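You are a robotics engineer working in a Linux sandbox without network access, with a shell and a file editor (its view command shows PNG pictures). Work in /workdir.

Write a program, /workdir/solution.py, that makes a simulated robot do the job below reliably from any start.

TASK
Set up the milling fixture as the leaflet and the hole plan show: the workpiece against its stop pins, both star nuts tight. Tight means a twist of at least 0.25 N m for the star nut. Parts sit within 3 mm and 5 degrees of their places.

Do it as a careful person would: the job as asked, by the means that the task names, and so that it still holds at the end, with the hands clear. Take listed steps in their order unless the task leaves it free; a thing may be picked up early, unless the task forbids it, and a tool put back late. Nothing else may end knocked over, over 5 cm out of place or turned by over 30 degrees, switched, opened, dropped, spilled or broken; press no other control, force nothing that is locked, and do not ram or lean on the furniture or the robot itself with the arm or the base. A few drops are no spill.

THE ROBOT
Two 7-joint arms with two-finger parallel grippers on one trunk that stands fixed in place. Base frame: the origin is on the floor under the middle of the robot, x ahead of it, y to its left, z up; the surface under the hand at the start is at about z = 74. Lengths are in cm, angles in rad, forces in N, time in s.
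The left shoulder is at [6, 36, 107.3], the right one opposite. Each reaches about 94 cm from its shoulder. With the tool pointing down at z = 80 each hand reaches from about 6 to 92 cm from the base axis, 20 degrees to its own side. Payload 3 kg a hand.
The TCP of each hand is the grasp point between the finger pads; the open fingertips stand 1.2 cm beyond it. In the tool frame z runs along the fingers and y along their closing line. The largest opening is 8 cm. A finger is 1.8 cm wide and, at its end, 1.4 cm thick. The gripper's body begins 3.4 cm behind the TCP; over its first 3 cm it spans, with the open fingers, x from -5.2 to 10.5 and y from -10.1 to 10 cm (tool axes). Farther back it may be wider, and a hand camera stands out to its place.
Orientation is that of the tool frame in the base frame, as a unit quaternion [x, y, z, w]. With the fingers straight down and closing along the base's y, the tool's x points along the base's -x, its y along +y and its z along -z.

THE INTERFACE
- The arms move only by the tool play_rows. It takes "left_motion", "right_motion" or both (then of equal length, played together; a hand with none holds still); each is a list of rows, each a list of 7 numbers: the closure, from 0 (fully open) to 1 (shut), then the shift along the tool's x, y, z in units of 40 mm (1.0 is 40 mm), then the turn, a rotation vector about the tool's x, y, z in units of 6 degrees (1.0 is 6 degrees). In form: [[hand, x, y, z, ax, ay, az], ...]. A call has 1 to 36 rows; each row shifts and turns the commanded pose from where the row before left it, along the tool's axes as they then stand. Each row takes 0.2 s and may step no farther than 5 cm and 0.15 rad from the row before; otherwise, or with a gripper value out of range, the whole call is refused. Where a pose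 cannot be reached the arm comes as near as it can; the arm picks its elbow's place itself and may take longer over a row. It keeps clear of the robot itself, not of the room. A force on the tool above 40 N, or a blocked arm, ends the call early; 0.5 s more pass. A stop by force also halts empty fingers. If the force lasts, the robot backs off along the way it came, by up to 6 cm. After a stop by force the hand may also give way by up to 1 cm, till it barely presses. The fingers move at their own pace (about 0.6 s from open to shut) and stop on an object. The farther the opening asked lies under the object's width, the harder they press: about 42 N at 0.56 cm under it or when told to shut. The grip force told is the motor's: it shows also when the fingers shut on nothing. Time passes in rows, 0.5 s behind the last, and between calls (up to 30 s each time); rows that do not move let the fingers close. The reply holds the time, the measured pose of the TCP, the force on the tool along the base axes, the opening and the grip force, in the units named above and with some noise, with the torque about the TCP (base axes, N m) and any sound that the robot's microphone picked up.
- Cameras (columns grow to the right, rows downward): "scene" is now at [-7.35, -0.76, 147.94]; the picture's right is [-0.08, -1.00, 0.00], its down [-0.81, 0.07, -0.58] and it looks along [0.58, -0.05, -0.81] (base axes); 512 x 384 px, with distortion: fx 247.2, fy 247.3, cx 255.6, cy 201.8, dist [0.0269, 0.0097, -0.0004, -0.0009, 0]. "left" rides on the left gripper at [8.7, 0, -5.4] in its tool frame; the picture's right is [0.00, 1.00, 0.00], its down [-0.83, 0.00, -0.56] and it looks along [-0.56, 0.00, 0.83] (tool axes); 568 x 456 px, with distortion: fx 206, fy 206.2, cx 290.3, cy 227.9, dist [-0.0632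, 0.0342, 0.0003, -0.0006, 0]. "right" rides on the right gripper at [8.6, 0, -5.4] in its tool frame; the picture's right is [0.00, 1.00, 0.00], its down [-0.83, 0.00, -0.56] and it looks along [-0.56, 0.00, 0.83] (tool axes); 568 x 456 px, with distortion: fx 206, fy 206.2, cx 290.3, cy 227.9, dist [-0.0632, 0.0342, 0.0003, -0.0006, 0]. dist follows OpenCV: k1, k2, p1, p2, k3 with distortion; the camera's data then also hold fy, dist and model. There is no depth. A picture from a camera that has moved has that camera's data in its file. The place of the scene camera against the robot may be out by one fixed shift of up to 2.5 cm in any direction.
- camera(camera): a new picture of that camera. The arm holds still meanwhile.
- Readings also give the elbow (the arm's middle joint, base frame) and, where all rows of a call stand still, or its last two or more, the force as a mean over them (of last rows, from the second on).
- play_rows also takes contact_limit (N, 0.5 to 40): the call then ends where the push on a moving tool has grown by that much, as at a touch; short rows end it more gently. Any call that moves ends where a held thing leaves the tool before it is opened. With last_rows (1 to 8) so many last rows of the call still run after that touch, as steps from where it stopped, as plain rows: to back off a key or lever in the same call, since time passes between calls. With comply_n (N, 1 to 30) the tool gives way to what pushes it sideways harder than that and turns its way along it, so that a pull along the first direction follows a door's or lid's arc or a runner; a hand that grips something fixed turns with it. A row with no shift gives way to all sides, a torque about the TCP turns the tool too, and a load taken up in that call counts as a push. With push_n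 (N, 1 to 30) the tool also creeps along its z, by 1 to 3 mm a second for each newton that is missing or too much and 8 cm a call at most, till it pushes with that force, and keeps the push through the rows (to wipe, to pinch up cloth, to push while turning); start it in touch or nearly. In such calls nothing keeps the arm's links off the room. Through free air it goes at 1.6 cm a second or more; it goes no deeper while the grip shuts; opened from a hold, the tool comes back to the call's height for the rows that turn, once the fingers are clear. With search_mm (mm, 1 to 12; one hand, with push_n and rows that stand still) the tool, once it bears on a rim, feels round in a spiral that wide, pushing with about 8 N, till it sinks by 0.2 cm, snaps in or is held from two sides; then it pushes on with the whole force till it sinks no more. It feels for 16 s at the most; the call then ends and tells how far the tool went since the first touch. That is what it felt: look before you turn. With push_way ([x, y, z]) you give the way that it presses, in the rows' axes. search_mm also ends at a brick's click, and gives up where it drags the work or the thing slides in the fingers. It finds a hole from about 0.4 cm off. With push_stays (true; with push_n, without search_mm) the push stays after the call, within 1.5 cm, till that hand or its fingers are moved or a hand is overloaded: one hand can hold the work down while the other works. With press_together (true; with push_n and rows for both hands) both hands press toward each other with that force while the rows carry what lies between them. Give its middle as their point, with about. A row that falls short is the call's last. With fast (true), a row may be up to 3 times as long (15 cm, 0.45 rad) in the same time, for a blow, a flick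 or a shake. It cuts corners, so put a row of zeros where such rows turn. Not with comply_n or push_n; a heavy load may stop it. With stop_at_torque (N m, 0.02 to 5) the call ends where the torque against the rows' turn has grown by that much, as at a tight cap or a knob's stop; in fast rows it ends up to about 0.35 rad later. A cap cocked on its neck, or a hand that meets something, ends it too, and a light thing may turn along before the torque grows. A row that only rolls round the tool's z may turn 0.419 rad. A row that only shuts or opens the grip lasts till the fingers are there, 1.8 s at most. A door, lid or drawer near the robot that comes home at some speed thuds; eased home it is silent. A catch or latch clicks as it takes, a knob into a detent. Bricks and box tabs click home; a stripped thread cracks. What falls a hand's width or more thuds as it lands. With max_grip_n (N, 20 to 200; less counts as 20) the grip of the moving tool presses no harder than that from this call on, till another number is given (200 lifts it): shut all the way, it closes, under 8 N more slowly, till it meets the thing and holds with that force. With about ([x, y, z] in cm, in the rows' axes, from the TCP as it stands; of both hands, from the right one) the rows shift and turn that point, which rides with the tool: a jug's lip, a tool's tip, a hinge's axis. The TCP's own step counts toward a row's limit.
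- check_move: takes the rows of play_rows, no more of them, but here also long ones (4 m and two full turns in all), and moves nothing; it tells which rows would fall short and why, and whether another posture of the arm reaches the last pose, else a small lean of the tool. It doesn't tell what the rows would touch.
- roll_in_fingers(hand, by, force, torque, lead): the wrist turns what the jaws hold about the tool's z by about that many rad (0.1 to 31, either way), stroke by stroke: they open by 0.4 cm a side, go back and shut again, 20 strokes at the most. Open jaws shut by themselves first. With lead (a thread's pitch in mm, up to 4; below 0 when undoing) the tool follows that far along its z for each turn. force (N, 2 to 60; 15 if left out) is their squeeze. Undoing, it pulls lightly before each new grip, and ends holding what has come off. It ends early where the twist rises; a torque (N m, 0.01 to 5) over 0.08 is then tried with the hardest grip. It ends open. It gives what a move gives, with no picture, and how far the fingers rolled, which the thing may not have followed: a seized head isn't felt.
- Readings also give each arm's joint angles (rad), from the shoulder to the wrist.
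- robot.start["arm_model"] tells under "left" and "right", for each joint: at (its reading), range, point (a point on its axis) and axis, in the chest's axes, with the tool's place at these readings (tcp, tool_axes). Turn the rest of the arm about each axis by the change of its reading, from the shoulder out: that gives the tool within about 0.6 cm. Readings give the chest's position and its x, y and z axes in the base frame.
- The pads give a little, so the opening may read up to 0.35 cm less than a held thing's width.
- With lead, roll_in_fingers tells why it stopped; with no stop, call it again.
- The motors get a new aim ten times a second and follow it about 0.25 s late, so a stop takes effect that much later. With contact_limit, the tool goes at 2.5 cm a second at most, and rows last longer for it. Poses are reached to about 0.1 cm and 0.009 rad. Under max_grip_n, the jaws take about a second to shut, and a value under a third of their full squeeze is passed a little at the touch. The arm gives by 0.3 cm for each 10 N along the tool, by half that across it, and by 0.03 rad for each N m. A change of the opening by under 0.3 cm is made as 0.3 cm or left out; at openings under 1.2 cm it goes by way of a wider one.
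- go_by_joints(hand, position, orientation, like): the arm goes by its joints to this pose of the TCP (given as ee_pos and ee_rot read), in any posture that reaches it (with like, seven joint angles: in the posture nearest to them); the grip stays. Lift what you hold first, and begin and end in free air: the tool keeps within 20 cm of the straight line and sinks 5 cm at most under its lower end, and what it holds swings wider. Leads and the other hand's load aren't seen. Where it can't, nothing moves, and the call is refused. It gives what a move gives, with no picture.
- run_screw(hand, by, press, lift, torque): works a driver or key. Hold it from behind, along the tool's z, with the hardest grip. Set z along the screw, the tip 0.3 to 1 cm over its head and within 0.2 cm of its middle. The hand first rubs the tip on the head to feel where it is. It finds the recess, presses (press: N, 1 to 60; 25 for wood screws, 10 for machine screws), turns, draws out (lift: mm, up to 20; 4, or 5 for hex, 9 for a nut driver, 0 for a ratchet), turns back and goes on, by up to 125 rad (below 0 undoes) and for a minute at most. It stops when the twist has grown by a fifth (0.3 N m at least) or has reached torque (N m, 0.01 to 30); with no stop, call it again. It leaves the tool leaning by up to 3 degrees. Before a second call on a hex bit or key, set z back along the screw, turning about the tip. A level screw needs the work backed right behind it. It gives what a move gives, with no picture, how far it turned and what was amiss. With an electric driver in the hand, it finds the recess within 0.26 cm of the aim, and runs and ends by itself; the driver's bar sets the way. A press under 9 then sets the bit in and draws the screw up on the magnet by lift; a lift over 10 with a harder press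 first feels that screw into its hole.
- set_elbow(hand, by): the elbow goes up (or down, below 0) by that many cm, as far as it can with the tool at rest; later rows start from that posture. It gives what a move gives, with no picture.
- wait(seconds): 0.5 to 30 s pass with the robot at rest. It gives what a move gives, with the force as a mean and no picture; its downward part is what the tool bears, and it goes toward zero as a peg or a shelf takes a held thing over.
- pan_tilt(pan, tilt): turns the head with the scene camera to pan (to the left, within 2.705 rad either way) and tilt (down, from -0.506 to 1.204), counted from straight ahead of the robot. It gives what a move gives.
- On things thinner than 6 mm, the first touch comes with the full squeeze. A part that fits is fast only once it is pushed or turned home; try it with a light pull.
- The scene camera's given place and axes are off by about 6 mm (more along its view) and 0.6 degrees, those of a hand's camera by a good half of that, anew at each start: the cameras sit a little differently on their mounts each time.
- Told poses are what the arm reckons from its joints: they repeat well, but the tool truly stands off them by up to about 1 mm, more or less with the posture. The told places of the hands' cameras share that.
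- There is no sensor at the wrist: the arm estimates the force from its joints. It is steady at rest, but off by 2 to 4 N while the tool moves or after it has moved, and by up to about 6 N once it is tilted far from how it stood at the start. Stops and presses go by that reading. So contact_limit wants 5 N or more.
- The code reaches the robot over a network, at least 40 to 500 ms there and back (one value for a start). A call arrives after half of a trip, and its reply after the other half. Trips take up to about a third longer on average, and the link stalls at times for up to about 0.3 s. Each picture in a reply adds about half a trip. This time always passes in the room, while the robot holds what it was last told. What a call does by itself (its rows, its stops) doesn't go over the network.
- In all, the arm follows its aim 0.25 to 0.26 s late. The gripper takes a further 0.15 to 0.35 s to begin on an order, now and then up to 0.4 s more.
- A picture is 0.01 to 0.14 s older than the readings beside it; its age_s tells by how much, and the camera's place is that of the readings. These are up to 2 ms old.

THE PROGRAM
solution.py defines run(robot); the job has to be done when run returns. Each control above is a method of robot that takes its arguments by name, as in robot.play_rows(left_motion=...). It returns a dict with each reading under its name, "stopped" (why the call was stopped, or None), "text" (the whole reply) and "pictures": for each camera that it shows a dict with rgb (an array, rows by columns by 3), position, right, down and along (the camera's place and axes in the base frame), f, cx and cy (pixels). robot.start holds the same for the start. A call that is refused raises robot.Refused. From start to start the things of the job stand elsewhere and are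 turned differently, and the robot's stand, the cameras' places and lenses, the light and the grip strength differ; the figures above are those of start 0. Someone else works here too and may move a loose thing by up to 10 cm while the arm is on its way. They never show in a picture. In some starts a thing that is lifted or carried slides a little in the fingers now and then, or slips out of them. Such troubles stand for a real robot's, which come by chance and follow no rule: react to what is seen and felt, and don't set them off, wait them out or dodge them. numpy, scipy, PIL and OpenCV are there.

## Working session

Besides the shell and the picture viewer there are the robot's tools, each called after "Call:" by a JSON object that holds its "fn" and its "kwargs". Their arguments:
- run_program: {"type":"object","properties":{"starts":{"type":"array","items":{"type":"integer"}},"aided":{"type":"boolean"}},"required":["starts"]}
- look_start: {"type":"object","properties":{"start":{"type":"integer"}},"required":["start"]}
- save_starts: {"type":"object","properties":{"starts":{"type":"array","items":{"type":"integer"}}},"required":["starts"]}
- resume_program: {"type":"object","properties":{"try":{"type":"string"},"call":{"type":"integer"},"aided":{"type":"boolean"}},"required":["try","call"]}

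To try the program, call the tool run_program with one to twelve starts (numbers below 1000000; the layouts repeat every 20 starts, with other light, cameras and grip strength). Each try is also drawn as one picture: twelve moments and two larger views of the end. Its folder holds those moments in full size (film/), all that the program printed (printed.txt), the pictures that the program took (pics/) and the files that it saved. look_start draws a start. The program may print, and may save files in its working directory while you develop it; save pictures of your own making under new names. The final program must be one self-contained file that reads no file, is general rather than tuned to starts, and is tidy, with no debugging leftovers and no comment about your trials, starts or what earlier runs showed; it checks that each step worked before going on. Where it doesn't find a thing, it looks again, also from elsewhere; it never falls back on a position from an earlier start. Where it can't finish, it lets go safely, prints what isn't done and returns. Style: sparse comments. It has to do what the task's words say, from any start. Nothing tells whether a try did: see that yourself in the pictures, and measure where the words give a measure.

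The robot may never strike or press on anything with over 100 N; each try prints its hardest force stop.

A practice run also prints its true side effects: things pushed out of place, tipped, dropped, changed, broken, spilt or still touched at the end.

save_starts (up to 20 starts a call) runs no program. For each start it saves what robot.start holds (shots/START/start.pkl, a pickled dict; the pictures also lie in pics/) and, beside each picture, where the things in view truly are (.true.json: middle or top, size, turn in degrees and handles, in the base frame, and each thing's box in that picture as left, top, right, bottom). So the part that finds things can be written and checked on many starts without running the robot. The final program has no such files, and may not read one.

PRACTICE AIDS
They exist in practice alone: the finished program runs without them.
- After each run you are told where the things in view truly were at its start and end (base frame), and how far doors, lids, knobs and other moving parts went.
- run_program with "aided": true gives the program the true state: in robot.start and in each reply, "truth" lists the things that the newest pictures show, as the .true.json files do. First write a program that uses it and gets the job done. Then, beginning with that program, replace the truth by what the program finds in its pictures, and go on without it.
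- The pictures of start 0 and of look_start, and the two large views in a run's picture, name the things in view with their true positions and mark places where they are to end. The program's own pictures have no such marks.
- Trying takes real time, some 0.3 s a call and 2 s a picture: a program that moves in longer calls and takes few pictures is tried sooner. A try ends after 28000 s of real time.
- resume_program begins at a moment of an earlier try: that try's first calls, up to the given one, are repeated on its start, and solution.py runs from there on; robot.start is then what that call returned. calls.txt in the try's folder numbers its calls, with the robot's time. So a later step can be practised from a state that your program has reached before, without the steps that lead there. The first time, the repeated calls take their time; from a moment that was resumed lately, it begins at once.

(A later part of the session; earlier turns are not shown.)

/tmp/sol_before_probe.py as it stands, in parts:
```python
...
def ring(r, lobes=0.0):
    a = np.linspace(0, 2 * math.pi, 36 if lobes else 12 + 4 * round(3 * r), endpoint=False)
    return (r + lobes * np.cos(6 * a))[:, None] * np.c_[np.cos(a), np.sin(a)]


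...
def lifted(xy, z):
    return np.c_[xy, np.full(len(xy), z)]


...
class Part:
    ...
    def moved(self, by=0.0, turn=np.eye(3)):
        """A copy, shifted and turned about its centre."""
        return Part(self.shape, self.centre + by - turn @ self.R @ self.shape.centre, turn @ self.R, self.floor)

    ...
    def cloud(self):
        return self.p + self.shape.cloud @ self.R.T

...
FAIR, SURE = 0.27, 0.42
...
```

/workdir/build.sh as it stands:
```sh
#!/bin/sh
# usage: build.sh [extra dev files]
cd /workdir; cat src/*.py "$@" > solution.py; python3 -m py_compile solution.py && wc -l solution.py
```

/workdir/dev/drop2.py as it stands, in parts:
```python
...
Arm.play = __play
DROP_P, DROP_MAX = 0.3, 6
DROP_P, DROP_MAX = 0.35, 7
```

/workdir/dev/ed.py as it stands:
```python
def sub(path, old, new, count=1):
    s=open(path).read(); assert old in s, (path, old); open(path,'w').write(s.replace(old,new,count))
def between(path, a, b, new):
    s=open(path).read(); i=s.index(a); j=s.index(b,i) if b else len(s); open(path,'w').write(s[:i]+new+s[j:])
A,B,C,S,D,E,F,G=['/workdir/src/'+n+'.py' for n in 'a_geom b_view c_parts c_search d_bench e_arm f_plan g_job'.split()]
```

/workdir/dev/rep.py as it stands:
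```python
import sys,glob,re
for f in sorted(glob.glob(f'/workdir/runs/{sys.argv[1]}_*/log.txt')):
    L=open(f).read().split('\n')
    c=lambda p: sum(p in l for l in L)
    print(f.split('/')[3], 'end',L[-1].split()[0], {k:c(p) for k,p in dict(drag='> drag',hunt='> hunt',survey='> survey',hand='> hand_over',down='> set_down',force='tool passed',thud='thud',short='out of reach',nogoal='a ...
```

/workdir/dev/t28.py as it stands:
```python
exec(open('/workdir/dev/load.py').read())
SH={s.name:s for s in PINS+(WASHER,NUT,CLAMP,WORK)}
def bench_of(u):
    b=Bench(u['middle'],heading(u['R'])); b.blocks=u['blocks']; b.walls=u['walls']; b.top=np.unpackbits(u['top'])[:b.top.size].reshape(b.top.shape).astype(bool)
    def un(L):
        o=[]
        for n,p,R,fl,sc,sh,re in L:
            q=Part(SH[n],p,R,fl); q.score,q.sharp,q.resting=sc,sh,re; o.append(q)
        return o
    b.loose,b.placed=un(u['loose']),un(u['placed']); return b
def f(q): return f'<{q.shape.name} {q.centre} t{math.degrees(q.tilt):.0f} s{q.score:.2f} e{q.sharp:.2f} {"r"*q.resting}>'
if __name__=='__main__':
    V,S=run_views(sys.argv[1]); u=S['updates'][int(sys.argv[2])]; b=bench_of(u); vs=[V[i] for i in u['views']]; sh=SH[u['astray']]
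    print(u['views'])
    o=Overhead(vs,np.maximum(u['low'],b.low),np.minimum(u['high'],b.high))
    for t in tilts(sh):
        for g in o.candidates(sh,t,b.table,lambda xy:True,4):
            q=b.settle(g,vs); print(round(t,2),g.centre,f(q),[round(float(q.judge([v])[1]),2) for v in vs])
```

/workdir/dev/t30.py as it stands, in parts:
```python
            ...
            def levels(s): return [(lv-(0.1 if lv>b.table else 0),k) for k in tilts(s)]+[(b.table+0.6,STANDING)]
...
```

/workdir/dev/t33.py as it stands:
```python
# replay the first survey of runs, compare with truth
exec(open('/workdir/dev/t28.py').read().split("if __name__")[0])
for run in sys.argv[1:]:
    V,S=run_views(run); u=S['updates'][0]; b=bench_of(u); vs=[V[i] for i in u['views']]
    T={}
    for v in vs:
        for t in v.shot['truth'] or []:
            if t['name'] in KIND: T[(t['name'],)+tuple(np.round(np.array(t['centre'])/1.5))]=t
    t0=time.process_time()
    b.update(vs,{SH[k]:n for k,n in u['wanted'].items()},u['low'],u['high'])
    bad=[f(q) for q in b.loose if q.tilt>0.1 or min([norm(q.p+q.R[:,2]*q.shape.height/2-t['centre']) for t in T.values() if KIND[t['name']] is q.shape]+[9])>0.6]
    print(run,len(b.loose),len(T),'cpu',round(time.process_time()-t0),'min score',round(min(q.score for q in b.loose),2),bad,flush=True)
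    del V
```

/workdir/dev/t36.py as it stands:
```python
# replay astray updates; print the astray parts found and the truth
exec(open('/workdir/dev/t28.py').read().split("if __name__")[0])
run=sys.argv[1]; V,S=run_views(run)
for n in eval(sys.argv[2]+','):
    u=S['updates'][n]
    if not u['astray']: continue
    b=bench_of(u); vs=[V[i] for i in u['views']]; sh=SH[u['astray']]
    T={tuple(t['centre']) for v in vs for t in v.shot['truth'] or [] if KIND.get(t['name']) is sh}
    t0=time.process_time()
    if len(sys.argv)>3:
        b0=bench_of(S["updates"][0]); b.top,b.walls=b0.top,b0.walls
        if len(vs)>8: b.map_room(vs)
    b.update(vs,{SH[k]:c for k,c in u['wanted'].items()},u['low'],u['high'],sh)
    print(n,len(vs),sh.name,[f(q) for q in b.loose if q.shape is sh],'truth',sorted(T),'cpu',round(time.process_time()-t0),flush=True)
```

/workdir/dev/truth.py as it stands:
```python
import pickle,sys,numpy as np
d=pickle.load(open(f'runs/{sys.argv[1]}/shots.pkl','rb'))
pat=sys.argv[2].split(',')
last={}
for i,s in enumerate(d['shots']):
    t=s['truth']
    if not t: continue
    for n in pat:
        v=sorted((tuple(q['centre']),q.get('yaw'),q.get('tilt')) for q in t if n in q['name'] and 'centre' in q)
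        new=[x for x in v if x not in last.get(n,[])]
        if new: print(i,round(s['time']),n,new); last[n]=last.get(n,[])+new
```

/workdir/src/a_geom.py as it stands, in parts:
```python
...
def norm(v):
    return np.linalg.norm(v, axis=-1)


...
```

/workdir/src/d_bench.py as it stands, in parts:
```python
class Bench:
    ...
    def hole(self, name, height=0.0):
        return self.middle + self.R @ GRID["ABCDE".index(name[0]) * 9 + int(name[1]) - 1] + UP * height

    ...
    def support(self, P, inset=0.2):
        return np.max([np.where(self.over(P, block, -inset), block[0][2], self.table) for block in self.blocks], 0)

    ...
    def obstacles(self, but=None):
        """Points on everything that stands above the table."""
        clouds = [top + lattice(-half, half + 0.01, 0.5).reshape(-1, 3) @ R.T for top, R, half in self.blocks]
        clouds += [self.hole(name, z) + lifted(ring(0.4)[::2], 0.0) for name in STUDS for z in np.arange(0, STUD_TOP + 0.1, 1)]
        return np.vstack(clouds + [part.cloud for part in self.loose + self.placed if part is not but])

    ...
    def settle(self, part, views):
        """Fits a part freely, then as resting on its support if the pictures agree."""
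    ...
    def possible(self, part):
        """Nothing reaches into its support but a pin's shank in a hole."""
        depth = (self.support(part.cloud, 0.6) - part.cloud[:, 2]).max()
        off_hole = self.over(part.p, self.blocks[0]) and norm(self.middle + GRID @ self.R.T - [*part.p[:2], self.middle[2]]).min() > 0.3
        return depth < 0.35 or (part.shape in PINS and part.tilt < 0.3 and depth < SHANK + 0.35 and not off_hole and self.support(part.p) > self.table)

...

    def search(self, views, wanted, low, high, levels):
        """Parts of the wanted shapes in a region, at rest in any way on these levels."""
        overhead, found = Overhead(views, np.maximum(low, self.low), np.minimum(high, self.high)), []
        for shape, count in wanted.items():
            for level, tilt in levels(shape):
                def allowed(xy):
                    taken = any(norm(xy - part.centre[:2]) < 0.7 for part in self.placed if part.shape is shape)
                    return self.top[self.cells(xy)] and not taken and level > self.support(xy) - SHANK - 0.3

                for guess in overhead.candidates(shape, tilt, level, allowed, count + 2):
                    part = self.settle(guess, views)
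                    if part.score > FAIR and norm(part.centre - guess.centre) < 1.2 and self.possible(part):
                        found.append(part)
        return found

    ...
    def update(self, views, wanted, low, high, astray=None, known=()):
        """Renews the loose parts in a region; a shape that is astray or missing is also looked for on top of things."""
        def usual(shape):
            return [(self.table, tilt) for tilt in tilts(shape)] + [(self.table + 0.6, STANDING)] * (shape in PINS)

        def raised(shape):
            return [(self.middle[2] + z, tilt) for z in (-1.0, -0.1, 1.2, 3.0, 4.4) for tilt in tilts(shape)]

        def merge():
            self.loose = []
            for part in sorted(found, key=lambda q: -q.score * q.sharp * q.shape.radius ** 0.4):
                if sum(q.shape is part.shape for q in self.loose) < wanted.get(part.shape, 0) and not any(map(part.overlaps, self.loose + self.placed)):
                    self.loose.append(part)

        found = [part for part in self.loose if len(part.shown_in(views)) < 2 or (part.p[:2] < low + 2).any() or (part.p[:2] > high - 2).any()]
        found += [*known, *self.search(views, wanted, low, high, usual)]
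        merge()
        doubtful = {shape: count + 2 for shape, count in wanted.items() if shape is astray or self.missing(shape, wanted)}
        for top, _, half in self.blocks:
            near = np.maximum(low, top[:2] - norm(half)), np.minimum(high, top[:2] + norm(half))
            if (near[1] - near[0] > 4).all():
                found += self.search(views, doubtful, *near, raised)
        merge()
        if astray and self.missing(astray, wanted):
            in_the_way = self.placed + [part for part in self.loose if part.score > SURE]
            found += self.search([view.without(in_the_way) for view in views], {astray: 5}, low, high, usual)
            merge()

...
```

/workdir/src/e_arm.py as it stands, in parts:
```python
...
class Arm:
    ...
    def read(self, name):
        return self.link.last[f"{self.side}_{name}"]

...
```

```bash
cd /workdir && python3 - <<'E'
exec(open('dev/ed.py').read())
sub(D,'''        """Nothing reaches into its support but a pin's shank in a hole."""
        depth = (self.support(part.cloud, 0.6) - part.cloud[:, 2]).max()
''','''        """A part does not float, and nothing reaches into its support but a pin's shank in a hole."""
        depth = (self.support(part.cloud, 0.6) - part.cloud[:, 2]).max()
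        if depth < -0.6:
            return cKDTree(self.obstacles()).query(part.cloud)[0].min() < 0.6
''')
sub(D,'''    def search(self, views, wanted, low, high, levels):
        """Parts of the wanted shapes in a region, at rest in any way on these levels."""''','''    def search(self, views, wanted, low, high, levels, nudges=()):
        """Parts of the wanted shapes in a region, at rest in any way on these levels; a weak fit is nudged and tried again."""''')
sub(D,'''                    part = self.settle(guess, views)
                    if part.score > FAIR and norm(part.centre - guess.centre) < 1.2 and self.possible(part):
                        found.append(part)
''','''                    fits = [self.settle(guess, views)]
                    if FAIR < fits[0].score < SURE:
                        fits += [self.settle(fits[0].moved(by), views) for by in nudges]
                    found += [part for part in fits if part.score > FAIR and norm(part.centre - guess.centre) < 1.2 and self.possible(part)]
''')
sub(D,'''{astray: 5}, low, high, usual)''','''{astray: 5}, low, high, usual, lifted(ring(0.5)[::5], 0.0))''')
E
(python3 dev/t36.py 028_start184 6,7,2,4 m > /tmp/a1 &  python3 dev/t36.py 028_start189 6,7,8,9,10,11 m > /tmp/a2; wait); cat /tmp/a1 /tmp/a2
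```

```text
6 4 stop pin ['<stop pin [64.69 -0.84 75.05] t90 s0.56 e0.65 r>'] truth [(42.5, 4.0, 76.6), (48.5, 1.0, 76.6), (64.6, -0.2, 75.0)] cpu 9
7 20 stop pin ['<stop pin [64.74 -0.82 75.04] t90 s0.41 e0.44 r>'] truth [(42.5, 4.0, 76.6), (48.5, 1.0, 76.6), (64.6, -0.2, 75.0)] cpu 35
2 8 stop pin ['<stop pin [44.27  4.81 77.6 ] t167 s0.31 e0.33 r>'] truth [(42.5, 4.0, 76.6), (48.5, 1.0, 76.6), (64.5, 0.5, 75.1)] cpu 12
4 8 stop pin [] truth [(42.5, 4.0, 76.6), (48.5, 1.0, 76.6), (64.5, 0.5, 75.1)] cpu 12
6 4 stop pin [] truth [(28.2, 11.9, 1.1), (52.5, -1.0, 76.6), (58.5, -4.0, 76.6)] cpu 4
7 20 stop pin ['<stop pin [ 47.4  -19.59  77.24] t90 s0.39 e0.41 r>'] truth [(28.2, 11.9, 1.1), (52.5, -1.0, 76.6), (58.5, -4.0, 76.6)] cpu 33
8 8 stop pin ['<stop pin [ 56.83 -17.16  77.25] t90 s0.29 e0.31 r>'] truth [(28.2, 11.9, 1.1), (52.5, -1.0, 76.6), (58.5, -4.0, 76.6)] cpu 11
9 20 stop pin ['<stop pin [72.29 25.18 76.7 ] t0 s0.33 e0.34 r>'] truth [(28.2, 11.9, 1.1), (52.5, -1.0, 76.6), (58.5, -4.0, 76.6)] cpu 35
10 4 stop pin ['<stop pin [54.29 -1.58 78.42] t176 s0.37 e0.41 >'] truth [(28.2, 11.9, 1.1), (52.5, -1.0, 76.6), (58.5, -4.0, 76.6)] cpu 8
11 20 stop pin ['<stop pin [ 81.38 -42.24  75.04] t90 s0.28 e0.43 r>'] truth [(28.2, 11.9, 1.1), (52.5, -1.0, 76.6), (58.5, -4.0, 76.6)] cpu 32
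```

```bash
cd /workdir && (python3 dev/t33.py 027_start150 027_start151 027_start152 027_start153 > /tmp/a1 & python3 dev/t33.py 028_start180 028_start181 028_start182 028_start184 > /tmp/a2; wait); cat /tmp/a1 /tmp/a2; sed -i 's/^DROP_P, DROP_MAX = 0.3, 6$//; s/DROP_P, DROP_MAX = 0.35, 7/DROP_P, DROP_MAX = 0.25, 4/' dev/drop2.py; ./build.sh dev/trace.py dev/drop2.py; python3 -m pyflakes solution.py 2>&1 | head; df -h . | tail -1
```

```text
027_start150 17 16 cpu 25 min score 0.59 ['<star nut [ 46.04 -60.91  75.57] t0 s0.70 e0.89 r>']
027_start151 17 16 cpu 24 min score 0.45 ['<star nut [ 55.57 -51.41  75.58] t0 s0.69 e0.87 r>']
027_start152 17 17 cpu 25 min score 0.54 []
027_start153 17 16 cpu 26 min score 0.53 ['<star nut [ 64.71 -34.53  75.6 ] t0 s0.57 e0.85 r>']
028_start180 17 16 cpu 25 min score 0.52 ['<star nut [ 55.46 -30.68  75.54] t0 s0.61 e0.79 r>']
028_start181 17 16 cpu 25 min score 0.53 ['<star nut [ 58.06 -63.06  75.58] t0 s0.54 e0.83 r>', '<stop pin [37.64 15.2  77.12] t8 s0.67 e0.68 >']
028_start182 17 16 cpu 26 min score 0.5 ['<star nut [ 55.76 -42.08  75.58] t0 s0.65 e0.86 r>']
028_start184 17 16 cpu 26 min score 0.55 ['<star nut [ 44.6  -57.27  75.57] t0 s0.61 e0.84 r>']
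1771 solution.py
python3.13: No module named pyflakes
/dev/vda        252G  8.0G   74G  10% /
```

Call:
{"fn": "run_program", "kwargs": {"starts": [181,182,184,187,189,180,183,185,188,191,192,195], "aided": true}}

```text
start 181: the program ran to its end; ended at 1381 s after 632 calls; force stops 2, the hardest at 40 N; side effects: none; picture: runs/029_start181/film.png
truly, at the start (base frame, cm): rest pad middle [30.8, 24.7, 75.3], turned -5.0 degrees; rest pad middle [30.4, -7.7, 75.3], turned 69.0 degrees; rest pad middle [32.4, 17.2, 75.3], turned 108.0 degrees; stop pin middle [40.7, 36.4, 75.9], turned -9.0 degrees; stop pin middle [37.6, 15.1, 76.4], turned 54.0 degrees; stop pin middle [46.3, 17.0, 76.4], turned -90.0 degrees; heel post middle [50.1, 34.4, 76.3], turned -121.0 degrees; heel post middle [35.2, 10.5, 76.3], turned 98.0 degrees; datum ball middle [25.8, -0.8, 76.5], turned -174.0 degrees; tool setter middle [52.2, 15.0, 76.7], turned -152.0 degrees; aluminium workpiece middle [35.3, -38.0, 75.7], turned -179.0 degrees; strap clamp middle [27.1, -22.6, 74.6], turned 27.0 degrees; thick washer middle [51.6, -38.3, 74.4], turned 69.0 degrees; strap clamp middle [33.3, -58.4, 74.6], turned -81.0 degrees; thick washer middle [29.5, -47.3, 74.4], turned 104.0 degrees; star nut middle [37.8, -45.9, 75.1], turned -8.0 degrees
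truly, at the end (base frame, cm): rest pad middle [42.5, -15.0, 76.0], turned 33.0 degrees; stop pin middle [48.5, -20.9, 76.6], turned 33.0 degrees; stop pin middle [42.5, -5.9, 76.7], turned 89.0 degrees; heel post middle [45.5, -27.0, 77.0], turned -7.0 degrees; heel post middle [45.5, -2.9, 77.0], turned 98.0 degrees; datum ball middle [51.5, -3.0, 77.2], turned 36.0 degrees; tool setter middle [39.5, -24.0, 77.4], turned -47.0 degrees; aluminium workpiece middle [44.7, -14.9, 79.1], turned -90.0 degrees; strap clamp middle [45.6, -24.2, 79.8], turned -90.0 degrees; thick washer middle [45.5, -6.0, 80.8], turned 71.0 degrees; strap clamp middle [45.6, -5.6, 79.8], turned 90.0 degrees; thick washer middle [45.6, -23.9, 80.8], turned -101.0 degrees; star nut middle [45.5, -24.0, 82.3], turned 15.0 degrees; star nut middle [45.5, -6.0, 82.3], turned -50.0 degrees
DROP rest pad [38.58 -12.49 78.62]
the rest pad slipped out; trying again
DROP rest pad [40.88 -9.18 83.63]
the rest pad slipped out; trying again
DROP heel post [46.61 -15.22 82.69]
the heel post slipped out; trying again
the fingers missed the heel post; trying again
DROP washer [44.03 -26.31 84.75]
the washer slipped out; trying again

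start 182: the program ran to its end; ended at 1321 s after 616 calls; force stops 0; side effects: none; picture: runs/029_start182/film.png
truly, at the start (base frame, cm): rest pad middle [61.8, 20.7, 75.3], turned -34.0 degrees; rest pad middle [36.3, 30.8, 75.3], turned 14.0 degrees; rest pad middle [36.2, -3.6, 75.3], turned 134.0 degrees; stop pin middle [43.3, 33.4, 75.9], turned -165.0 degrees; stop pin middle [37.2, 22.3, 75.9], turned -68.0 degrees; stop pin middle [70.0, 31.5, 75.9], turned -106.0 degrees; heel post middle [43.9, 23.1, 76.3], turned -83.0 degrees; heel post middle [44.3, 44.4, 76.3], turned -15.0 degrees; datum ball middle [68.8, 13.6, 76.5], turned -68.0 degrees; tool setter middle [41.2, 5.2, 76.7], turned 180.0 degrees; aluminium workpiece middle [42.6, -30.6, 75.7], turned 72.0 degrees; strap clamp middle [54.6, -29.7, 74.6], turned 73.0 degrees; thick washer middle [62.0, -19.9, 74.4], turned -99.0 degrees; strap clamp middle [66.3, -43.4, 74.6], turned -50.0 degrees; thick washer middle [39.0, -18.3, 74.4], turned -110.0 degrees; star nut middle [68.2, -29.9, 75.1], turned -124.0 degrees
truly, at the end (base frame, cm): rest pad middle [55.5, -6.0, 76.0], turned 119.0 degrees; rest pad middle [52.5, 0.0, 76.0], turned 123.0 degrees; stop pin middle [58.5, 6.0, 76.6], turned 172.0 degrees; stop pin middle [58.5, -6.0, 76.6], turned -45.0 degrees; stop pin middle [52.5, 9.0, 76.6], turned -104.0 degrees; heel post middle [55.5, -12.0, 77.0], turned -25.0 degrees; datum ball middle [61.5, 12.0, 77.2], turned 128.0 degrees; tool setter middle [49.5, -9.0, 77.4], turned -118.0 degrees; aluminium workpiece middle [54.7, 0.1, 79.1], turned 90.0 degrees; strap clamp middle [55.6, 9.3, 79.8], turned 90.0 degrees; thick washer middle [55.5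, 9.0, 80.8], turned -100.0 degrees; strap clamp middle [55.6, -9.3, 79.8], turned -90.0 degrees; thick washer middle [55.6, -9.0, 80.8], turned -110.0 degrees; star nut middle [55.5, -9.0, 82.3], turned -92.0 degrees; star nut middle [55.5, 9.0, 82.3], turned 98.0 degrees
the rest pad slipped out; trying again
DROP rest pad [55.56 5.98 83.58]
the rest pad slipped out; trying again
DROP heel post [53.75 -3.62 83.57]
the heel post slipped out; trying again
DROP star nut [55.70 -27.87 80.13]
the star nut slipped out; trying again
DROP star nut [55.51 0.66 83.85]
the star nut slipped out; trying again

start 184: the program ran to its end; ended at 1038 s after 459 calls; force stops 0; side effects: none; picture: runs/029_start184/film.png
truly, at the start (base frame, cm): rest pad middle [28.7, 20.4, 75.3], turned -177.0 degrees; rest pad middle [56.0, 33.3, 75.3], turned -147.0 degrees; rest pad middle [33.9, 45.6, 75.3], turned 115.0 degrees; stop pin middle [26.6, 30.5, 75.9], turned 151.0 degrees; stop pin middle [40.7, 22.2, 76.4], turned -90.0 degrees; stop pin middle [55.1, 28.3, 75.9], turned -38.0 degrees; heel post middle [45.0, 43.1, 76.3], turned 101.0 degrees; heel post middle [53.1, 17.7, 76.3], turned -6.0 degrees; datum ball middle [31.7, 13.3, 76.5], turned -170.0 degrees; tool setter middle [30.8, 4.5, 76.7], turned 159.0 degrees; aluminium workpiece middle [33.1, -37.4, 75.7], turned -87.0 degrees; strap clamp middle [32.6, -21.8, 74.6], turned -77.0 degrees; thick washer middle [54.9, -47.2, 74.4], turned 73.0 degrees; strap clamp middle [44.3, -34.5, 74.6], turned 92.0 degrees; thick washer middle [25.8, -23.9, 74.4], turned 94.0 degrees; star nut middle [55.2, -30.5, 75.1], turned 74.0 degrees
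truly, at the end (base frame, cm): rest pad middle [45.5, -10.9, 76.0], turned -86.0 degrees; rest pad middle [42.5, -5.0, 76.0], turned -172.0 degrees; stop pin middle [48.5, -11.0, 76.7], turned 171.0 degrees; stop pin middle [42.5, 4.1, 76.6], turned -65.0 degrees; heel post middle [45.5, 7.1, 77.0], turned 11.0 degrees; heel post middle [45.5, -17.0, 77.0], turned -5.0 degrees; datum ball middle [51.5, 7.1, 77.2], turned 159.0 degrees; tool setter middle [39.5, -14.0, 77.4], turned -36.0 degrees; aluminium workpiece middle [44.7, -4.9, 79.1], turned -90.0 degrees; strap clamp middle [45.5, -14.3, 79.8], turned -90.0 degrees; thick washer middle [45.5, 4.0, 80.8], turned 74.0 degrees; strap clamp middle [45.5, 4.3, 79.8], turned 89.0 degrees; thick washer middle [45.5, -13.9, 80.8], turned 94.0 degrees; star nut middle [45.5, 4.0, 82.3], turned 101.0 degrees; star nut middle [45.5, -14.0, 82.3], turned 82.0 degrees
DROP rest pad [44.31 0.63 83.45]
the rest pad slipped out; trying again

start 187: the program ran to its end; ended at 1243 s after 492 calls; force stops 0; side effects: none; picture: runs/029_start187/film.png
truly, at the start (base frame, cm): rest pad middle [45.2, 23.5, 75.3], turned 8.0 degrees; rest pad middle [40.3, 5.9, 75.3], turned -11.0 degrees; rest pad middle [40.2, -3.3, 75.3], turned 15.0 degrees; stop pin middle [39.4, 25.2, 75.9], turned 123.0 degrees; stop pin middle [45.0, 13.4, 75.9], turned 174.0 degrees; stop pin middle [64.2, 10.3, 75.9], turned -105.0 degrees; heel post middle [66.4, 23.9, 76.3], turned 98.0 degrees; heel post middle [40.4, -10.8, 76.3], turned 72.0 degrees; datum ball middle [47.2, 35.1, 76.5], turned -103.0 degrees; tool setter middle [40.3, 36.4, 76.7], turned 84.0 degrees; aluminium workpiece middle [44.1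, -48.7, 75.7], turned 91.0 degrees; strap clamp middle [67.7, -25.5, 74.6], turned -91.0 degrees; thick washer middle [41.9, -36.3, 74.4], turned -52.0 degrees; strap clamp middle [53.8, -37.3, 74.6], turned 118.0 degrees; thick washer middle [70.1, -55.8, 74.4], turned -31.0 degrees; star nut middle [55.5, -52.4, 75.1], turned 161.0 degrees
truly, at the end (base frame, cm): rest pad middle [55.5, -21.0, 76.0], turned -51.0 degrees; rest pad middle [52.5, -15.0, 76.0], turned -43.0 degrees; stop pin middle [58.5, -21.0, 76.6], turned 121.0 degrees; stop pin middle [58.5, -9.0, 76.6], turned 157.0 degrees; stop pin middle [52.5, -6.0, 76.7], turned 135.0 degrees; heel post middle [55.5, -27.0, 77.0], turned 143.0 degrees; heel post middle [55.5, -3.0, 77.0], turned 42.0 degrees; datum ball middle [61.5, -3.0, 77.2], turned -149.0 degrees; tool setter middle [49.5, -24.0, 77.4], turned -67.0 degrees; aluminium workpiece middle [54.7, -14.9, 79.1], turned 90.0 degrees; strap clamp middle [55.5, -24.3, 79.8], turned -90.0 degrees; thick washer middle [55.6, -23.9, 80.8], turned -53.0 degrees; strap clamp middle [55.5, -5.8, 79.8], turned 90.0 degrees; thick washer middle [55.5, -6.0, 80.8], turned -16.0 degrees; star nut middle [55.5, -6.0, 82.3], turned -168.0 degrees; star nut middle [55.5, -24.0, 82.3], turned 72.0 degrees
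the rest pad slipped out; trying again
DROP strap clamp [55.58 -6.04 84.79]
the strap clamp slipped out; trying again

start 189: the program ran to its end; ended at 1132 s after 445 calls; force stops 0; side effects: none; picture: runs/029_start189/film.png
truly, at the start (base frame, cm): rest pad middle [44.7, 37.3, 75.3], turned 177.0 degrees; rest pad middle [67.7, 16.8, 75.3], turned -76.0 degrees; rest pad middle [65.9, 42.7, 75.3], turned -146.0 degrees; stop pin middle [40.0, 26.8, 75.9], turned 90.0 degrees; stop pin middle [53.0, 16.8, 76.4], turned -95.0 degrees; stop pin middle [58.9, 21.1, 76.4], turned -95.0 degrees; heel post middle [50.2, 21.7, 76.6], turned 160.0 degrees; heel post middle [45.4, 25.9, 76.3], turned -126.0 degrees; datum ball middle [66.1, 22.1, 76.5], turned 27.0 degrees; tool setter middle [37.5, 8.7, 76.7], turned 162.0 degrees; aluminium workpiece middle [41.4, -49.2, 75.7], turned 111.0 degrees; strap clamp middle [40.0, -28.8, 74.6], turned 50.0 degrees; thick washer middle [50.2, -29.0, 74.4], turned -86.0 degrees; strap clamp middle [54.8, -51.2, 74.6], turned 104.0 degrees; thick washer middle [50.0, -35.3, 74.4], turned 6.0 degrees; star nut middle [67.6, -43.0, 75.1], turned -157.0 degrees
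truly, at the end (base frame, cm): rest pad middle [52.5, -10.0, 76.0], turned 177.0 degrees; rest pad middle [55.5, -15.9, 76.0], turned -16.0 degrees; stop pin middle [58.5, -15.9, 76.7], turned 135.0 degrees; stop pin middle [58.5, -3.9, 76.6], turned -99.0 degrees; stop pin middle [52.5, -0.9, 76.7], turned -125.0 degrees; heel post middle [55.5, -22.0, 77.0], turned -102.0 degrees; heel post middle [55.5, 2.0, 77.0], turned -140.0 degrees; datum ball middle [61.5, 2.0, 77.2], turned -168.0 degrees; tool setter middle [49.5, -19.0, 77.4], turned -93.0 degrees; aluminium workpiece middle [54.7, -9.9, 79.1], turned -90.0 degrees; strap clamp middle [55.6, -19.2, 79.8], turned -90.0 degrees; thick washer middle [55.6, -19.0, 80.8], turned -85.0 degrees; strap clamp middle [55.5, -0.7, 79.8], turned 90.0 degrees; thick washer middle [55.5, -0.9, 80.8], turned 168.0 degrees; star nut middle [55.5, -1.0, 82.3], turned -133.0 degrees; star nut middle [55.5, -19.0, 82.3], turned 11.0 degrees
the heel post is not where it was; trying again

start 180: the program ran to its end; ended at 1373 s after 566 calls; force stops 0; side effects: none; picture: runs/029_start180/film.png
truly, at the start (base frame, cm): rest pad middle [53.0, 47.6, 75.3], turned 109.0 degrees; rest pad middle [40.3, 33.2, 75.3], turned 42.0 degrees; rest pad middle [32.6, 8.0, 75.3], turned 59.0 degrees; stop pin middle [40.3, 37.5, 75.9], turned 131.0 degrees; stop pin middle [38.5, 21.7, 75.9], turned -106.0 degrees; stop pin middle [58.7, 35.9, 75.9], turned 123.0 degrees; heel post middle [38.1, 44.0, 76.3], turned -127.0 degrees; heel post middle [60.2, 20.9, 76.3], turned -61.0 degrees; datum ball middle [59.2, 50.4, 76.5], turned 28.0 degrees; tool setter middle [33.0, -1.9, 76.7], turned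 83.0 degrees; aluminium workpiece middle [36.4, -39.8, 75.7], turned 33.0 degrees; strap clamp middle [35.0, -17.5, 74.6], turned -109.0 degrees; thick washer middle [41.2, -25.0, 74.4], turned 141.0 degrees; strap clamp middle [50.1, -56.9, 74.6], turned 147.0 degrees; thick washer middle [58.1, -24.4, 74.4], turned -171.0 degrees; star nut middle [53.2, -19.2, 75.1], turned -93.0 degrees
truly, at the end (base frame, cm): rest pad middle [47.5, 0.0, 76.0], turned 139.0 degrees; rest pad middle [50.5, -6.0, 76.0], turned 143.0 degrees; stop pin middle [53.5, -6.0, 76.7], turned 174.0 degrees; stop pin middle [53.5, 6.0, 76.6], turned -118.0 degrees; stop pin middle [47.5, 9.0, 76.6], turned 99.0 degrees; heel post middle [50.5, 12.0, 77.0], turned -82.0 degrees; heel post middle [50.5, -12.0, 77.0], turned -92.0 degrees; datum ball middle [56.5, 12.0, 77.2], turned 43.0 degrees; tool setter middle [44.5, -9.0, 77.4], turned -82.0 degrees; aluminium workpiece middle [49.7, 0.1, 79.1], turned 90.0 degrees; strap clamp middle [50.6, -9.3, 79.8], turned -90.0 degrees; thick washer middle [50.6, -9.0, 80.8], turned 139.0 degrees; strap clamp middle [50.5, 9.3, 79.8], turned 90.0 degrees; star nut middle [50.5, -9.0, 82.3], turned -63.0 degrees; star nut middle [50.5, 9.0, 82.3], turned -168.0 degrees; pin stand middle [48.5, 32.0, 75.0], turned -90.0 degrees
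DROP heel post [54.68 15.90 80.63]
the heel post slipped out; trying again
the heel post slipped out; trying again
the heel post is not where it was; trying again

start 183: the program ran to its end; ended at 1172 s after 549 calls; force stops 0; side effects: none; picture: runs/029_start183/film.png
truly, at the start (base frame, cm): rest pad middle [64.5, 34.4, 75.3], turned 12.0 degrees; rest pad middle [37.3, 15.8, 75.3], turned 56.0 degrees; rest pad middle [38.7, 29.4, 75.3], turned 147.0 degrees; stop pin middle [61.8, 40.1, 75.9], turned 27.0 degrees; stop pin middle [50.7, 27.2, 76.4], turned -90.0 degrees; stop pin middle [67.8, 20.2, 75.9], turned 24.0 degrees; heel post middle [37.2, 42.4, 76.3], turned -15.0 degrees; heel post middle [37.0, 10.8, 76.3], turned 110.0 degrees; datum ball middle [45.0, 35.1, 76.5], turned -92.0 degrees; tool setter middle [63.5, 21.0, 75.3], turned -90.0 degrees; aluminium workpiece middle [44.8, -27.6, 75.7], turned 122.0 degrees; strap clamp middle [66.9, -23.8, 74.6], turned -87.0 degrees; thick washer middle [41.3, 5.2, 74.4], turned 143.0 degrees; strap clamp middle [58.4, -40.2, 74.6], turned -69.0 degrees; thick washer middle [51.9, -40.4, 74.4], turned -68.0 degrees; star nut middle [55.8, -23.7, 75.1], turned -144.0 degrees
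truly, at the end (base frame, cm): rest pad middle [55.5, -6.0, 76.0], turned -71.0 degrees; rest pad middle [52.5, 0.0, 76.0], turned 81.0 degrees; stop pin middle [52.5, 9.0, 76.7], turned 27.0 degrees; stop pin middle [58.5, 6.0, 76.6], turned -104.0 degrees; stop pin middle [58.5, -6.0, 76.7], turned 53.0 degrees; heel post middle [55.5, -12.0, 77.0], turned -90.0 degrees; heel post middle [55.5, 12.0, 77.0], turned 110.0 degrees; datum ball middle [61.5, 12.0, 77.2], turned -77.0 degrees; tool setter middle [49.5, -9.0, 77.4], turned -60.0 degrees; aluminium workpiece middle [54.7, 0.1, 79.1], turned -90.0 degrees; strap clamp middle [55.4, -9.3, 79.8], turned -90.0 degrees; thick washer middle [55.5, -8.9, 80.8], turned 142.0 degrees; strap clamp middle [55.4, 9.2, 79.8], turned 90.0 degrees; thick washer middle [55.5, 8.9, 80.8], turned -69.0 degrees; star nut middle [55.5, 9.0, 82.3], turned -120.0 degrees; star nut middle [55.5, -9.0, 82.3], turned -157.0 degrees
DROP rest pad [59.90 21.22 78.32]
the rest pad slipped out; trying again
DROP washer [51.92 -5.33 83.90]
the washer slipped out; trying again
the datum ball is not where it was; trying again

start 185: the program ran to its end; ended at 1827 s after 726 calls; force stops 0; side effects: none; picture: runs/029_start185/film.png
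truly, at the start (base frame, cm): rest pad middle [36.7, 18.2, 75.3], turned -174.0 degrees; rest pad middle [34.2, 9.0, 75.3], turned 107.0 degrees; rest pad middle [59.0, 33.8, 75.3], turned 70.0 degrees; stop pin middle [46.1, 35.6, 76.4], turned -90.0 degrees; stop pin middle [32.7, 17.8, 75.9], turned -101.0 degrees; stop pin middle [67.6, 28.6, 75.9], turned -146.0 degrees; heel post middle [32.8, 1.4, 76.3], turned 177.0 degrees; heel post middle [61.0, 42.3, 76.3], turned 82.0 degrees; datum ball middle [66.4, 18.3, 76.5], turned 169.0 degrees; tool setter middle [40.5, 31.3, 76.7], turned -2.0 degrees; aluminium workpiece middle [36.1, -40.9, 75.7], turned 102.0 degrees; strap clamp middle [35.2, -24.4, 74.6], turned 58.0 degrees; thick washer middle [60.5, -33.8, 74.4], turned 60.0 degrees; strap clamp middle [46.0, -25.2, 74.6], turned 88.0 degrees; thick washer middle [36.0, -7.4, 74.4], turned -14.0 degrees; star nut middle [54.1, -24.6, 75.1], turned 165.0 degrees
truly, at the end (base frame, cm): rest pad middle [47.5, 0.0, 76.0], turned -84.0 degrees; rest pad middle [50.5, -6.0, 76.0], turned 140.0 degrees; stop pin middle [53.5, -6.0, 76.7], turned 81.0 degrees; stop pin middle [53.5, 6.0, 76.6], turned -134.0 degrees; stop pin middle [47.5, 9.0, 76.7], turned -134.0 degrees; heel post middle [50.5, 12.0, 77.0], turned 177.0 degrees; heel post middle [50.5, -12.0, 77.0], turned 8.0 degrees; datum ball middle [56.5, 12.0, 77.2], turned -9.0 degrees; tool setter middle [44.5, -9.0, 77.4], turned -153.0 degrees; aluminium workpiece middle [49.7, 0.1, 79.1], turned 90.0 degrees; strap clamp middle [50.6, -9.3, 79.8], turned -90.0 degrees; thick washer middle [50.5, 9.0, 80.8], turned 67.0 degrees; strap clamp middle [50.6, 9.3, 79.8], turned 90.0 degrees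; thick washer middle [50.5, -9.0, 80.8], turned -13.0 degrees; star nut middle [50.5, 9.0, 82.3], turned -166.0 degrees; star nut middle [50.5, -9.0, 82.3], turned 60.0 degrees
the rest pad is not where it was; trying again
DROP rest pad [40.99 1.59 82.67]
the rest pad slipped out; trying again
DROP stop pin [52.27 11.28 83.50]
the stop pin slipped out; trying again
DROP stop pin [53.57 5.90 78.59]
the stop pin slipped out; trying again
the stop pin is not where it was; trying again
DROP star nut [50.52 -8.99 84.76]
the star nut slipped out; trying again

start 188: the program ran to its end; ended at 1538 s after 677 calls; force stops 0; side effects: none; picture: runs/029_start188/film.png
truly, at the start (base frame, cm): rest pad middle [52.7, 39.9, 75.3], turned -24.0 degrees; rest pad middle [62.7, 15.8, 75.3], turned -64.0 degrees; rest pad middle [30.2, 15.3, 75.3], turned -11.0 degrees; stop pin middle [27.8, 37.3, 75.9], turned 170.0 degrees; stop pin middle [28.2, 22.3, 75.9], turned 174.0 degrees; stop pin middle [52.7, 32.7, 75.0], turned 90.0 degrees; heel post middle [28.0, 27.6, 76.3], turned 59.0 degrees; heel post middle [55.9, 24.4, 76.3], turned -177.0 degrees; datum ball middle [56.6, 30.4, 76.5], turned -88.0 degrees; tool setter middle [57.3, 35.9, 76.7], turned 139.0 degrees; aluminium workpiece middle [30.7, -32.5, 75.7], turned -119.0 degrees; strap clamp middle [43.8, -20.4, 74.6], turned -139.0 degrees; thick washer middle [31.7, -20.6, 74.4], turned 14.0 degrees; strap clamp middle [45.9, -55.0, 74.6], turned -106.0 degrees; thick washer middle [27.3, -4.9, 74.4], turned 138.0 degrees; star nut middle [57.8, -36.8, 75.1], turned 96.0 degrees
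truly, at the end (base frame, cm): rest pad middle [45.5, -6.0, 76.0], turned 160.0 degrees; stop pin middle [42.4, 9.0, 76.6], turned -27.0 degrees; stop pin middle [48.5, 6.0, 76.6], turned -153.0 degrees; stop pin middle [48.5, -6.0, 76.6], turned -27.0 degrees; heel post middle [45.5, -12.0, 77.0], turned 13.0 degrees; heel post middle [45.5, 12.0, 77.0], turned 48.0 degrees; datum ball middle [51.4, 12.0, 77.2], turned 62.0 degrees; tool setter middle [39.5, -9.0, 77.4], turned -86.0 degrees; aluminium workpiece middle [44.6, 0.1, 79.1], turned -90.0 degrees; strap clamp middle [45.6, -9.3, 79.8], turned -89.0 degrees; thick washer middle [45.4, -9.0, 80.8], turned 16.0 degrees; strap clamp middle [45.5, 9.3, 79.8], turned 89.0 degrees; star nut middle [45.5, 9.0, 82.3], turned 116.0 degrees; star nut middle [45.5, -9.0, 82.3], turned 54.0 degrees; pin stand middle [43.5, 32.0, 75.0], turned -90.0 degrees
DROP rest pad [44.62 8.58 83.45]
the rest pad slipped out; trying again
DROP stop pin [33.36 16.93 79.73]
the stop pin slipped out; trying again
the stop pin is not where it was; trying again
DROP stop pin [31.69 1.31 81.84]
the stop pin slipped out; trying again
DROP stop pin [35.04 2.03 86.24]
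the stop pin slipped out; trying again
the stop pin is not where it was; trying again

start 191: the program ran to its end; ended at 1529 s after 747 calls; force stops 0; side effects: none; picture: runs/029_start191/film.png
truly, at the start (base frame, cm): rest pad middle [58.7, 3.6, 75.3], turned 149.0 degrees; rest pad middle [31.0, 1.6, 75.3], turned 12.0 degrees; rest pad middle [58.2, 9.9, 75.3], turned 167.0 degrees; stop pin middle [36.3, 9.4, 75.9], turned -92.0 degrees; stop pin middle [45.7, 12.2, 76.4], turned -90.0 degrees; stop pin middle [51.3, 17.0, 76.4], turned -90.0 degrees; heel post middle [55.9, 19.1, 76.3], turned 129.0 degrees; heel post middle [30.7, -3.8, 76.3], turned -6.0 degrees; datum ball middle [37.9, 5.1, 76.5], turned 47.0 degrees; tool setter middle [35.5, 26.3, 76.7], turned 33.0 degrees; aluminium workpiece middle [40.8, -40.9, 75.7], turned 104.0 degrees; strap clamp middle [61.0, -39.5, 74.6], turned -78.0 degrees; thick washer middle [48.9, -33.5, 74.4], turned -111.0 degrees; strap clamp middle [35.2, -57.5, 74.6], turned 36.0 degrees; thick washer middle [33.9, -28.3, 74.4], turned 164.0 degrees; star nut middle [50.9, -43.3, 75.1], turned 120.0 degrees
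truly, at the end (base frame, cm): rest pad middle [47.5, -15.0, 76.0], turned 11.0 degrees; rest pad middle [50.5, -9.0, 76.0], turned 108.0 degrees; stop pin middle [47.5, -6.0, 76.7], turned 173.0 degrees; stop pin middle [53.5, -9.0, 76.6], turned -135.0 degrees; heel post middle [50.5, -27.0, 77.0], turned 54.0 degrees; heel post middle [50.5, -3.0, 77.0], turned 9.0 degrees; datum ball middle [56.5, -3.0, 77.2], turned -134.0 degrees; tool setter middle [44.5, -24.0, 77.4], turned -132.0 degrees; aluminium workpiece middle [49.7, -14.9, 79.1], turned -90.0 degrees; strap clamp middle [50.5, -24.2, 79.8], turned -89.0 degrees; thick washer middle [50.5, -24.0, 80.8], turned -110.0 degrees; strap clamp middle [50.4, -5.7, 79.8], turned 90.0 degrees; thick washer middle [50.5, -6.0, 80.8], turned 165.0 degrees; star nut middle [50.5, -6.0, 82.3], turned 151.0 degrees; star nut middle [50.5, -24.0, 82.3], turned 125.0 degrees
DROP rest pad [52.99 -13.57 82.44]
the rest pad slipped out; trying again
DROP stop pin [53.41 -9.06 81.16]
the stop pin slipped out; trying again
the stop pin is not where it was; trying again
DROP stop pin [40.75 -3.75 84.02]
the stop pin slipped out; trying again
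the stop pin is not where it was; trying again
the heel post slipped out; trying again
the hand met something on its way; trying again
the heel post is not where it was; trying again
DROP strap clamp [54.90 -30.61 83.50]
the strap clamp slipped out; trying again

start 192: the program ran to its end; ended at 880 s after 469 calls; force stops 0; side effects: fx stop2 on the floor; picture: runs/029_start192/film.png
truly, at the start (base frame, cm): rest pad middle [64.3, 23.4, 75.3], turned -113.0 degrees; rest pad middle [43.4, 37.7, 75.3], turned 86.0 degrees; rest pad middle [62.8, 19.3, 75.3], turned 43.0 degrees; stop pin middle [41.6, 31.0, 75.9], turned 172.0 degrees; stop pin middle [57.4, 30.1, 76.4], turned 174.0 degrees; stop pin middle [55.2, 19.8, 75.9], turned 138.0 degrees; heel post middle [41.1, 9.9, 76.3], turned -108.0 degrees; heel post middle [43.8, 42.3, 76.3], turned 123.0 degrees; datum ball middle [67.1, 44.0, 76.5], turned -159.0 degrees; tool setter middle [64.5, 37.1, 76.7], turned 25.0 degrees; aluminium workpiece middle [41.2, -37.9, 75.7], turned 83.0 degrees; strap clamp middle [40.5, -13.4, 74.6], turned 61.0 degrees; thick washer middle [66.9, -35.2, 74.4], turned -96.0 degrees; strap clamp middle [54.2, -26.7, 74.6], turned 115.0 degrees; thick washer middle [39.1, -5.3, 74.4], turned -95.0 degrees; star nut middle [53.0, -45.9, 75.1], turned 133.0 degrees
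truly, at the end (base frame, cm): rest pad middle [52.5, 0.0, 76.0], turned -128.0 degrees; rest pad middle [55.5, -6.0, 76.0], turned -139.0 degrees; rest pad middle [55.5, 6.0, 76.0], turned -88.0 degrees; stop pin middle [52.5, 9.0, 76.6], turned -53.0 degrees; stop pin middle [21.3, 42.6, 1.9], turned -133.0 degrees; stop pin middle [58.5, 6.0, 76.6], turned 117.0 degrees; heel post middle [41.1, 9.9, 76.3], turned -108.0 degrees; heel post middle [43.8, 42.3, 76.3], turned 123.0 degrees; datum ball middle [67.1, 44.0, 76.5], turned -159.0 degrees; tool setter middle [64.5, 37.1, 76.7], turned 25.0 degrees; aluminium workpiece middle [41.2, -37.9, 75.7], turned 83.0 degrees; strap clamp middle [40.5, -13.4, 74.6], turned 61.0 degrees; thick washer middle [66.9, -35.2, 74.4], turned -96.0 degrees; strap clamp middle [54.2, -26.7, 74.6], turned 115.0 degrees; thick washer middle [39.1, -5.3, 74.4], turned -95.0 degrees; star nut middle [53.0, -45.9, 75.1], turned 133.0 degrees
DROP stop pin [53.71 14.40 81.51]
the stop pin slipped out; trying again
the stop pin is not where it was; trying again
the stop pin is not where it was; trying again
Stopped: too many surveys. Not done: stop pin D7, workpiece C5, heel post C1, heel post C9, strap clamp C2, strap clamp C8, washer C2, washer C8, star nut C2, star nut C8, tool setter A8, datum ball E1

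start 195: the program ran to its end; ended at 1006 s after 424 calls; force stops 0; side effects: none; picture: runs/029_start195/film.png
truly, at the start (base frame, cm): rest pad middle [43.8, 16.8, 75.3], turned -23.0 degrees; rest pad middle [43.7, 27.5, 75.3], turned 111.0 degrees; rest pad middle [36.4, 28.1, 75.3], turned -50.0 degrees; stop pin middle [35.9, 32.1, 75.9], turned 88.0 degrees; stop pin middle [50.7, 27.2, 76.4], turned -90.0 degrees; stop pin middle [62.5, 34.8, 75.9], turned -131.0 degrees; heel post middle [36.8, 12.4, 76.3], turned -55.0 degrees; heel post middle [66.0, 25.3, 76.3], turned 63.0 degrees; datum ball middle [42.2, 32.9, 76.5], turned -11.0 degrees; tool setter middle [61.0, 23.3, 76.7], turned 103.0 degrees; aluminium workpiece middle [40.2, -31.4, 75.7], turned -90.0 degrees; strap clamp middle [51.6, -37.5, 74.6], turned 0.0 degrees; thick washer middle [67.8, -33.0, 74.4], turned -62.0 degrees; strap clamp middle [50.5, -47.8, 74.6], turned 111.0 degrees; thick washer middle [52.0, -22.5, 74.4], turned 113.0 degrees; star nut middle [64.2, -24.0, 75.1], turned 9.0 degrees
truly, at the end (base frame, cm): rest pad middle [52.5, 0.0, 76.0], turned 111.0 degrees; rest pad middle [55.5, -5.9, 76.0], turned 85.0 degrees; stop pin middle [58.5, -5.9, 76.7], turned 117.0 degrees; stop pin middle [58.5, 6.0, 76.6], turned -106.0 degrees; stop pin middle [52.5, 9.1, 76.6], turned -175.0 degrees; heel post middle [55.5, 12.0, 77.0], turned -146.0 degrees; heel post middle [55.5, -11.9, 77.0], turned -27.0 degrees; datum ball middle [61.5, 12.1, 77.2], turned -58.0 degrees; tool setter middle [49.5, -9.0, 77.4], turned -48.0 degrees; aluminium workpiece middle [54.7, 0.1, 79.1], turned -90.0 degrees; strap clamp middle [55.5, 9.4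, 79.8], turned 89.0 degrees; thick washer middle [55.4, 9.0, 80.8], turned -63.0 degrees; strap clamp middle [55.5, -9.2, 79.8], turned -90.0 degrees; thick washer middle [55.5, -9.0, 80.8], turned 112.0 degrees; star nut middle [55.5, -9.0, 82.3], turned 44.0 degrees; star nut middle [55.5, 9.0, 82.3], turned 133.0 degrees
```

```bash
cd /workdir && python3 dev/truth.py 029_start192 "stop pin" | tail -5; awk '/DROP/{on=1} on' runs/029_start192/log.txt | awk '{ if ($0 ~ /^          </ && index($0, "stop pin")==0) next; print }' | grep -v "go_by\|swing_to\|  slide\|  drift" | sed 's/(#[0-9 #]*\(#[0-9]*\))/(..\1)/' | cut -c1-170 | head -32; grep -h "leant\|40" runs/029_start181/log.txt | grep -v "^          <" | grep "leant\|force on the tool \(rose\|was\|exc\)" | cut -c1-220 | head; python3 dev/rep.py 029
```

```text
76 378 stop pin [((50.0, 19.1, 75.0), -29.0, 90)]
77 381 stop pin [((47.6, 0.4, 85.8), 20.0, 45)]
81 409 stop pin [((58.7, 6.1, 83.2), 118.0, 3)]
82 412 stop pin [((58.6, 6.2, 78.6), 117.0, 4)]
83 419 stop pin [((58.5, 6.0, 76.6), 117.0, 0)]
!! DROP stop pin [53.71 14.40 81.51]
!! the stop pin slipped out; trying again
 199.0      play_rows left {} (53.78 14.41 85.14) (1.30 -1.70 0.10) w 3.54  heard:thud, thud
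 199.0 > hunt [53.79 14.40 85.09] stop pin
 237.3   follow_plate [55.59 0.15 76.29] -1.57
 237.3   update (..#47) (stop pin) 
          <stop pin [41.55 31.07 74.12] t0 h0 s0.61 e0.62r> 
          <stop pin [50.77 20.91 75.12] t90 h-25 s0.55 e0.56r>
 237.3 > survey stop pin
 304.7   update (..#67) (stop pin) 
          <stop pin [41.59 31.08 74.11] t0 h-3 s0.61 e0.61r> 
          <stop pin [50.79 20.88 75.13] t90 h-26 s0.54 e0.55r> 
          <stop pin [71.34 39.14 77.77] t177 h-178 s0.39 e0.40>
 304.7 > pick left <stop pin [41.59 31.08 74.11] t0 h-3 s0.61 e0.61r> grip([0.71 0.00 3.48] c0.20 u0) <stop pin [41.59 31.08 74.11] t0 h-135 s0.00 e0.00> 3.00
 342.8   track (#68) <stop pin [41.70 31.01 74.11] t0 h-3 s0.54 e0.56r>
 347.8   track (..#69) <stop pin [41.69 31.01 74.13] t0 h-4 s0.60 e0.61r>
 349.1   shut_on R(y-135 l12) 2.04 <stop pin [0.64 0.00 3.45] t168 h-180 s0.00 e0.00> <stop pin [0.68 0.02 3.39] t167 h-180 s0.00 e0.62>
 349.1 > lower left <stop pin [52.57 9.15 74.79] t0 h0 s0.00 e0.00> 1.50 True
 362.6      play_rows left {contact_limit:7.00} (52.42 9.09 78.39) (0.40 -0.50 0.70) w 2.04 stopped in row 10 (left hand): the force on the tool changed
 362.6   lower <stop pin [52.51 9.10 74.83] t0 h-0 s0.00 e0.00> R(y-0 l12) q (0.74 0.49 -0.20 2.35 -0.14 0.14 0.70)
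 366.2   at_goal True <stop pin [52.62 9.17 74.79] t0 h-91 s0.57 e0.60> [0.05 0.03 0.00]
 366.2   at_goal True <stop pin [52.62 9.17 74.79] t0 h-91 s0.57 e0.60> [0.05 0.03 0.00]
 366.2 > install (stop pin D3 -1.50)
 366.2 > pick left <stop pin [50.79 20.88 75.13] t90 h-26 s0.54 e0.55r> grip([0.30 0.00 0.40] c-0.40 u1) <stop pin [50.79 20.88 75.13] t90 h-116 s0.00 e0.00> 0.83
 370.7   track (#74) <stop pin [50.93 20.84 75.13] t90 h-30 s0.43 e0.48r>
 376.5   track (..#75) <stop pin [50.94 20.79 75.13] t90 h-27 s0.46 e0.52r>
 377.8   shut_on R(y-119 l0) 0.93 <stop pin [0.21 0.00 0.38] t90 h31 s0.00 e0.00> <stop pin [0.20 0.00 0.35] t89 h5 s0.00 e0.52>
 377.8 > hand_over left
 392.1   shut_on R(y90 l42) 2.04 <stop pin [0.13 0.00 3.44] t180 h180 s0.00 e0.00> <stop pin [0.01 -0.05 3.45] t178 h180 s0.00 e0.70>
 405.2 > lower right <stop pin [58.58 6.16 74.79] t0 h180 s0.00 e0.00> 1.50 True
 416.1      play_rows right {contact_limit:7.00} (58.40 6.06 78.51) (-0.70 -1.70 1.30) w 2.04 stopped in row 9 (right hand): the force on the tool changed
 416.1   lower <stop pin [58.49 6.08 75.12] t0 h180 s0.00 e0.00> R(y180 l0) q (0.78 0.78 -0.12 1.69 0.14 0.68 -2.55)
029_start180 end 1372.3 {'drag': 2, 'hunt': 5, 'hand': 1, 'down': 2}
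029_start181 end 1381.2 {'hunt': 5, 'hand': 3, 'force': 2}
029_start182 end 1320.9 {'hunt': 5, 'hand': 3, 'down': 2, 'nogoal': 1}
029_start183 end 1172.0 {'drag': 2, 'hunt': 5, 'hand': 2}
029_start184 end 1037.5 {'hunt': 1}
029_start185 end 1826.9 {'drag': 2, 'hunt': 8, 'hand': 3, 'down': 3, 'nogoal': 1}
029_start187 end 1242.5 {'drag': 1, 'hunt': 3}
029_start188 end 1537.6 {'hunt': 6, 'survey': 1, 'hand': 4, 'down': 2}
029_start189 end 1132.0 {'hunt': 1, 'hand': 1}
029_start191 end 1528.9 {'hunt': 9, 'hand': 4, 'down': 3}
029_start192 end 880.2 {'hunt': 6, 'survey': 5, 'hand': 1, 'thud': 1}
029_start195 end 1005.6 {}
```

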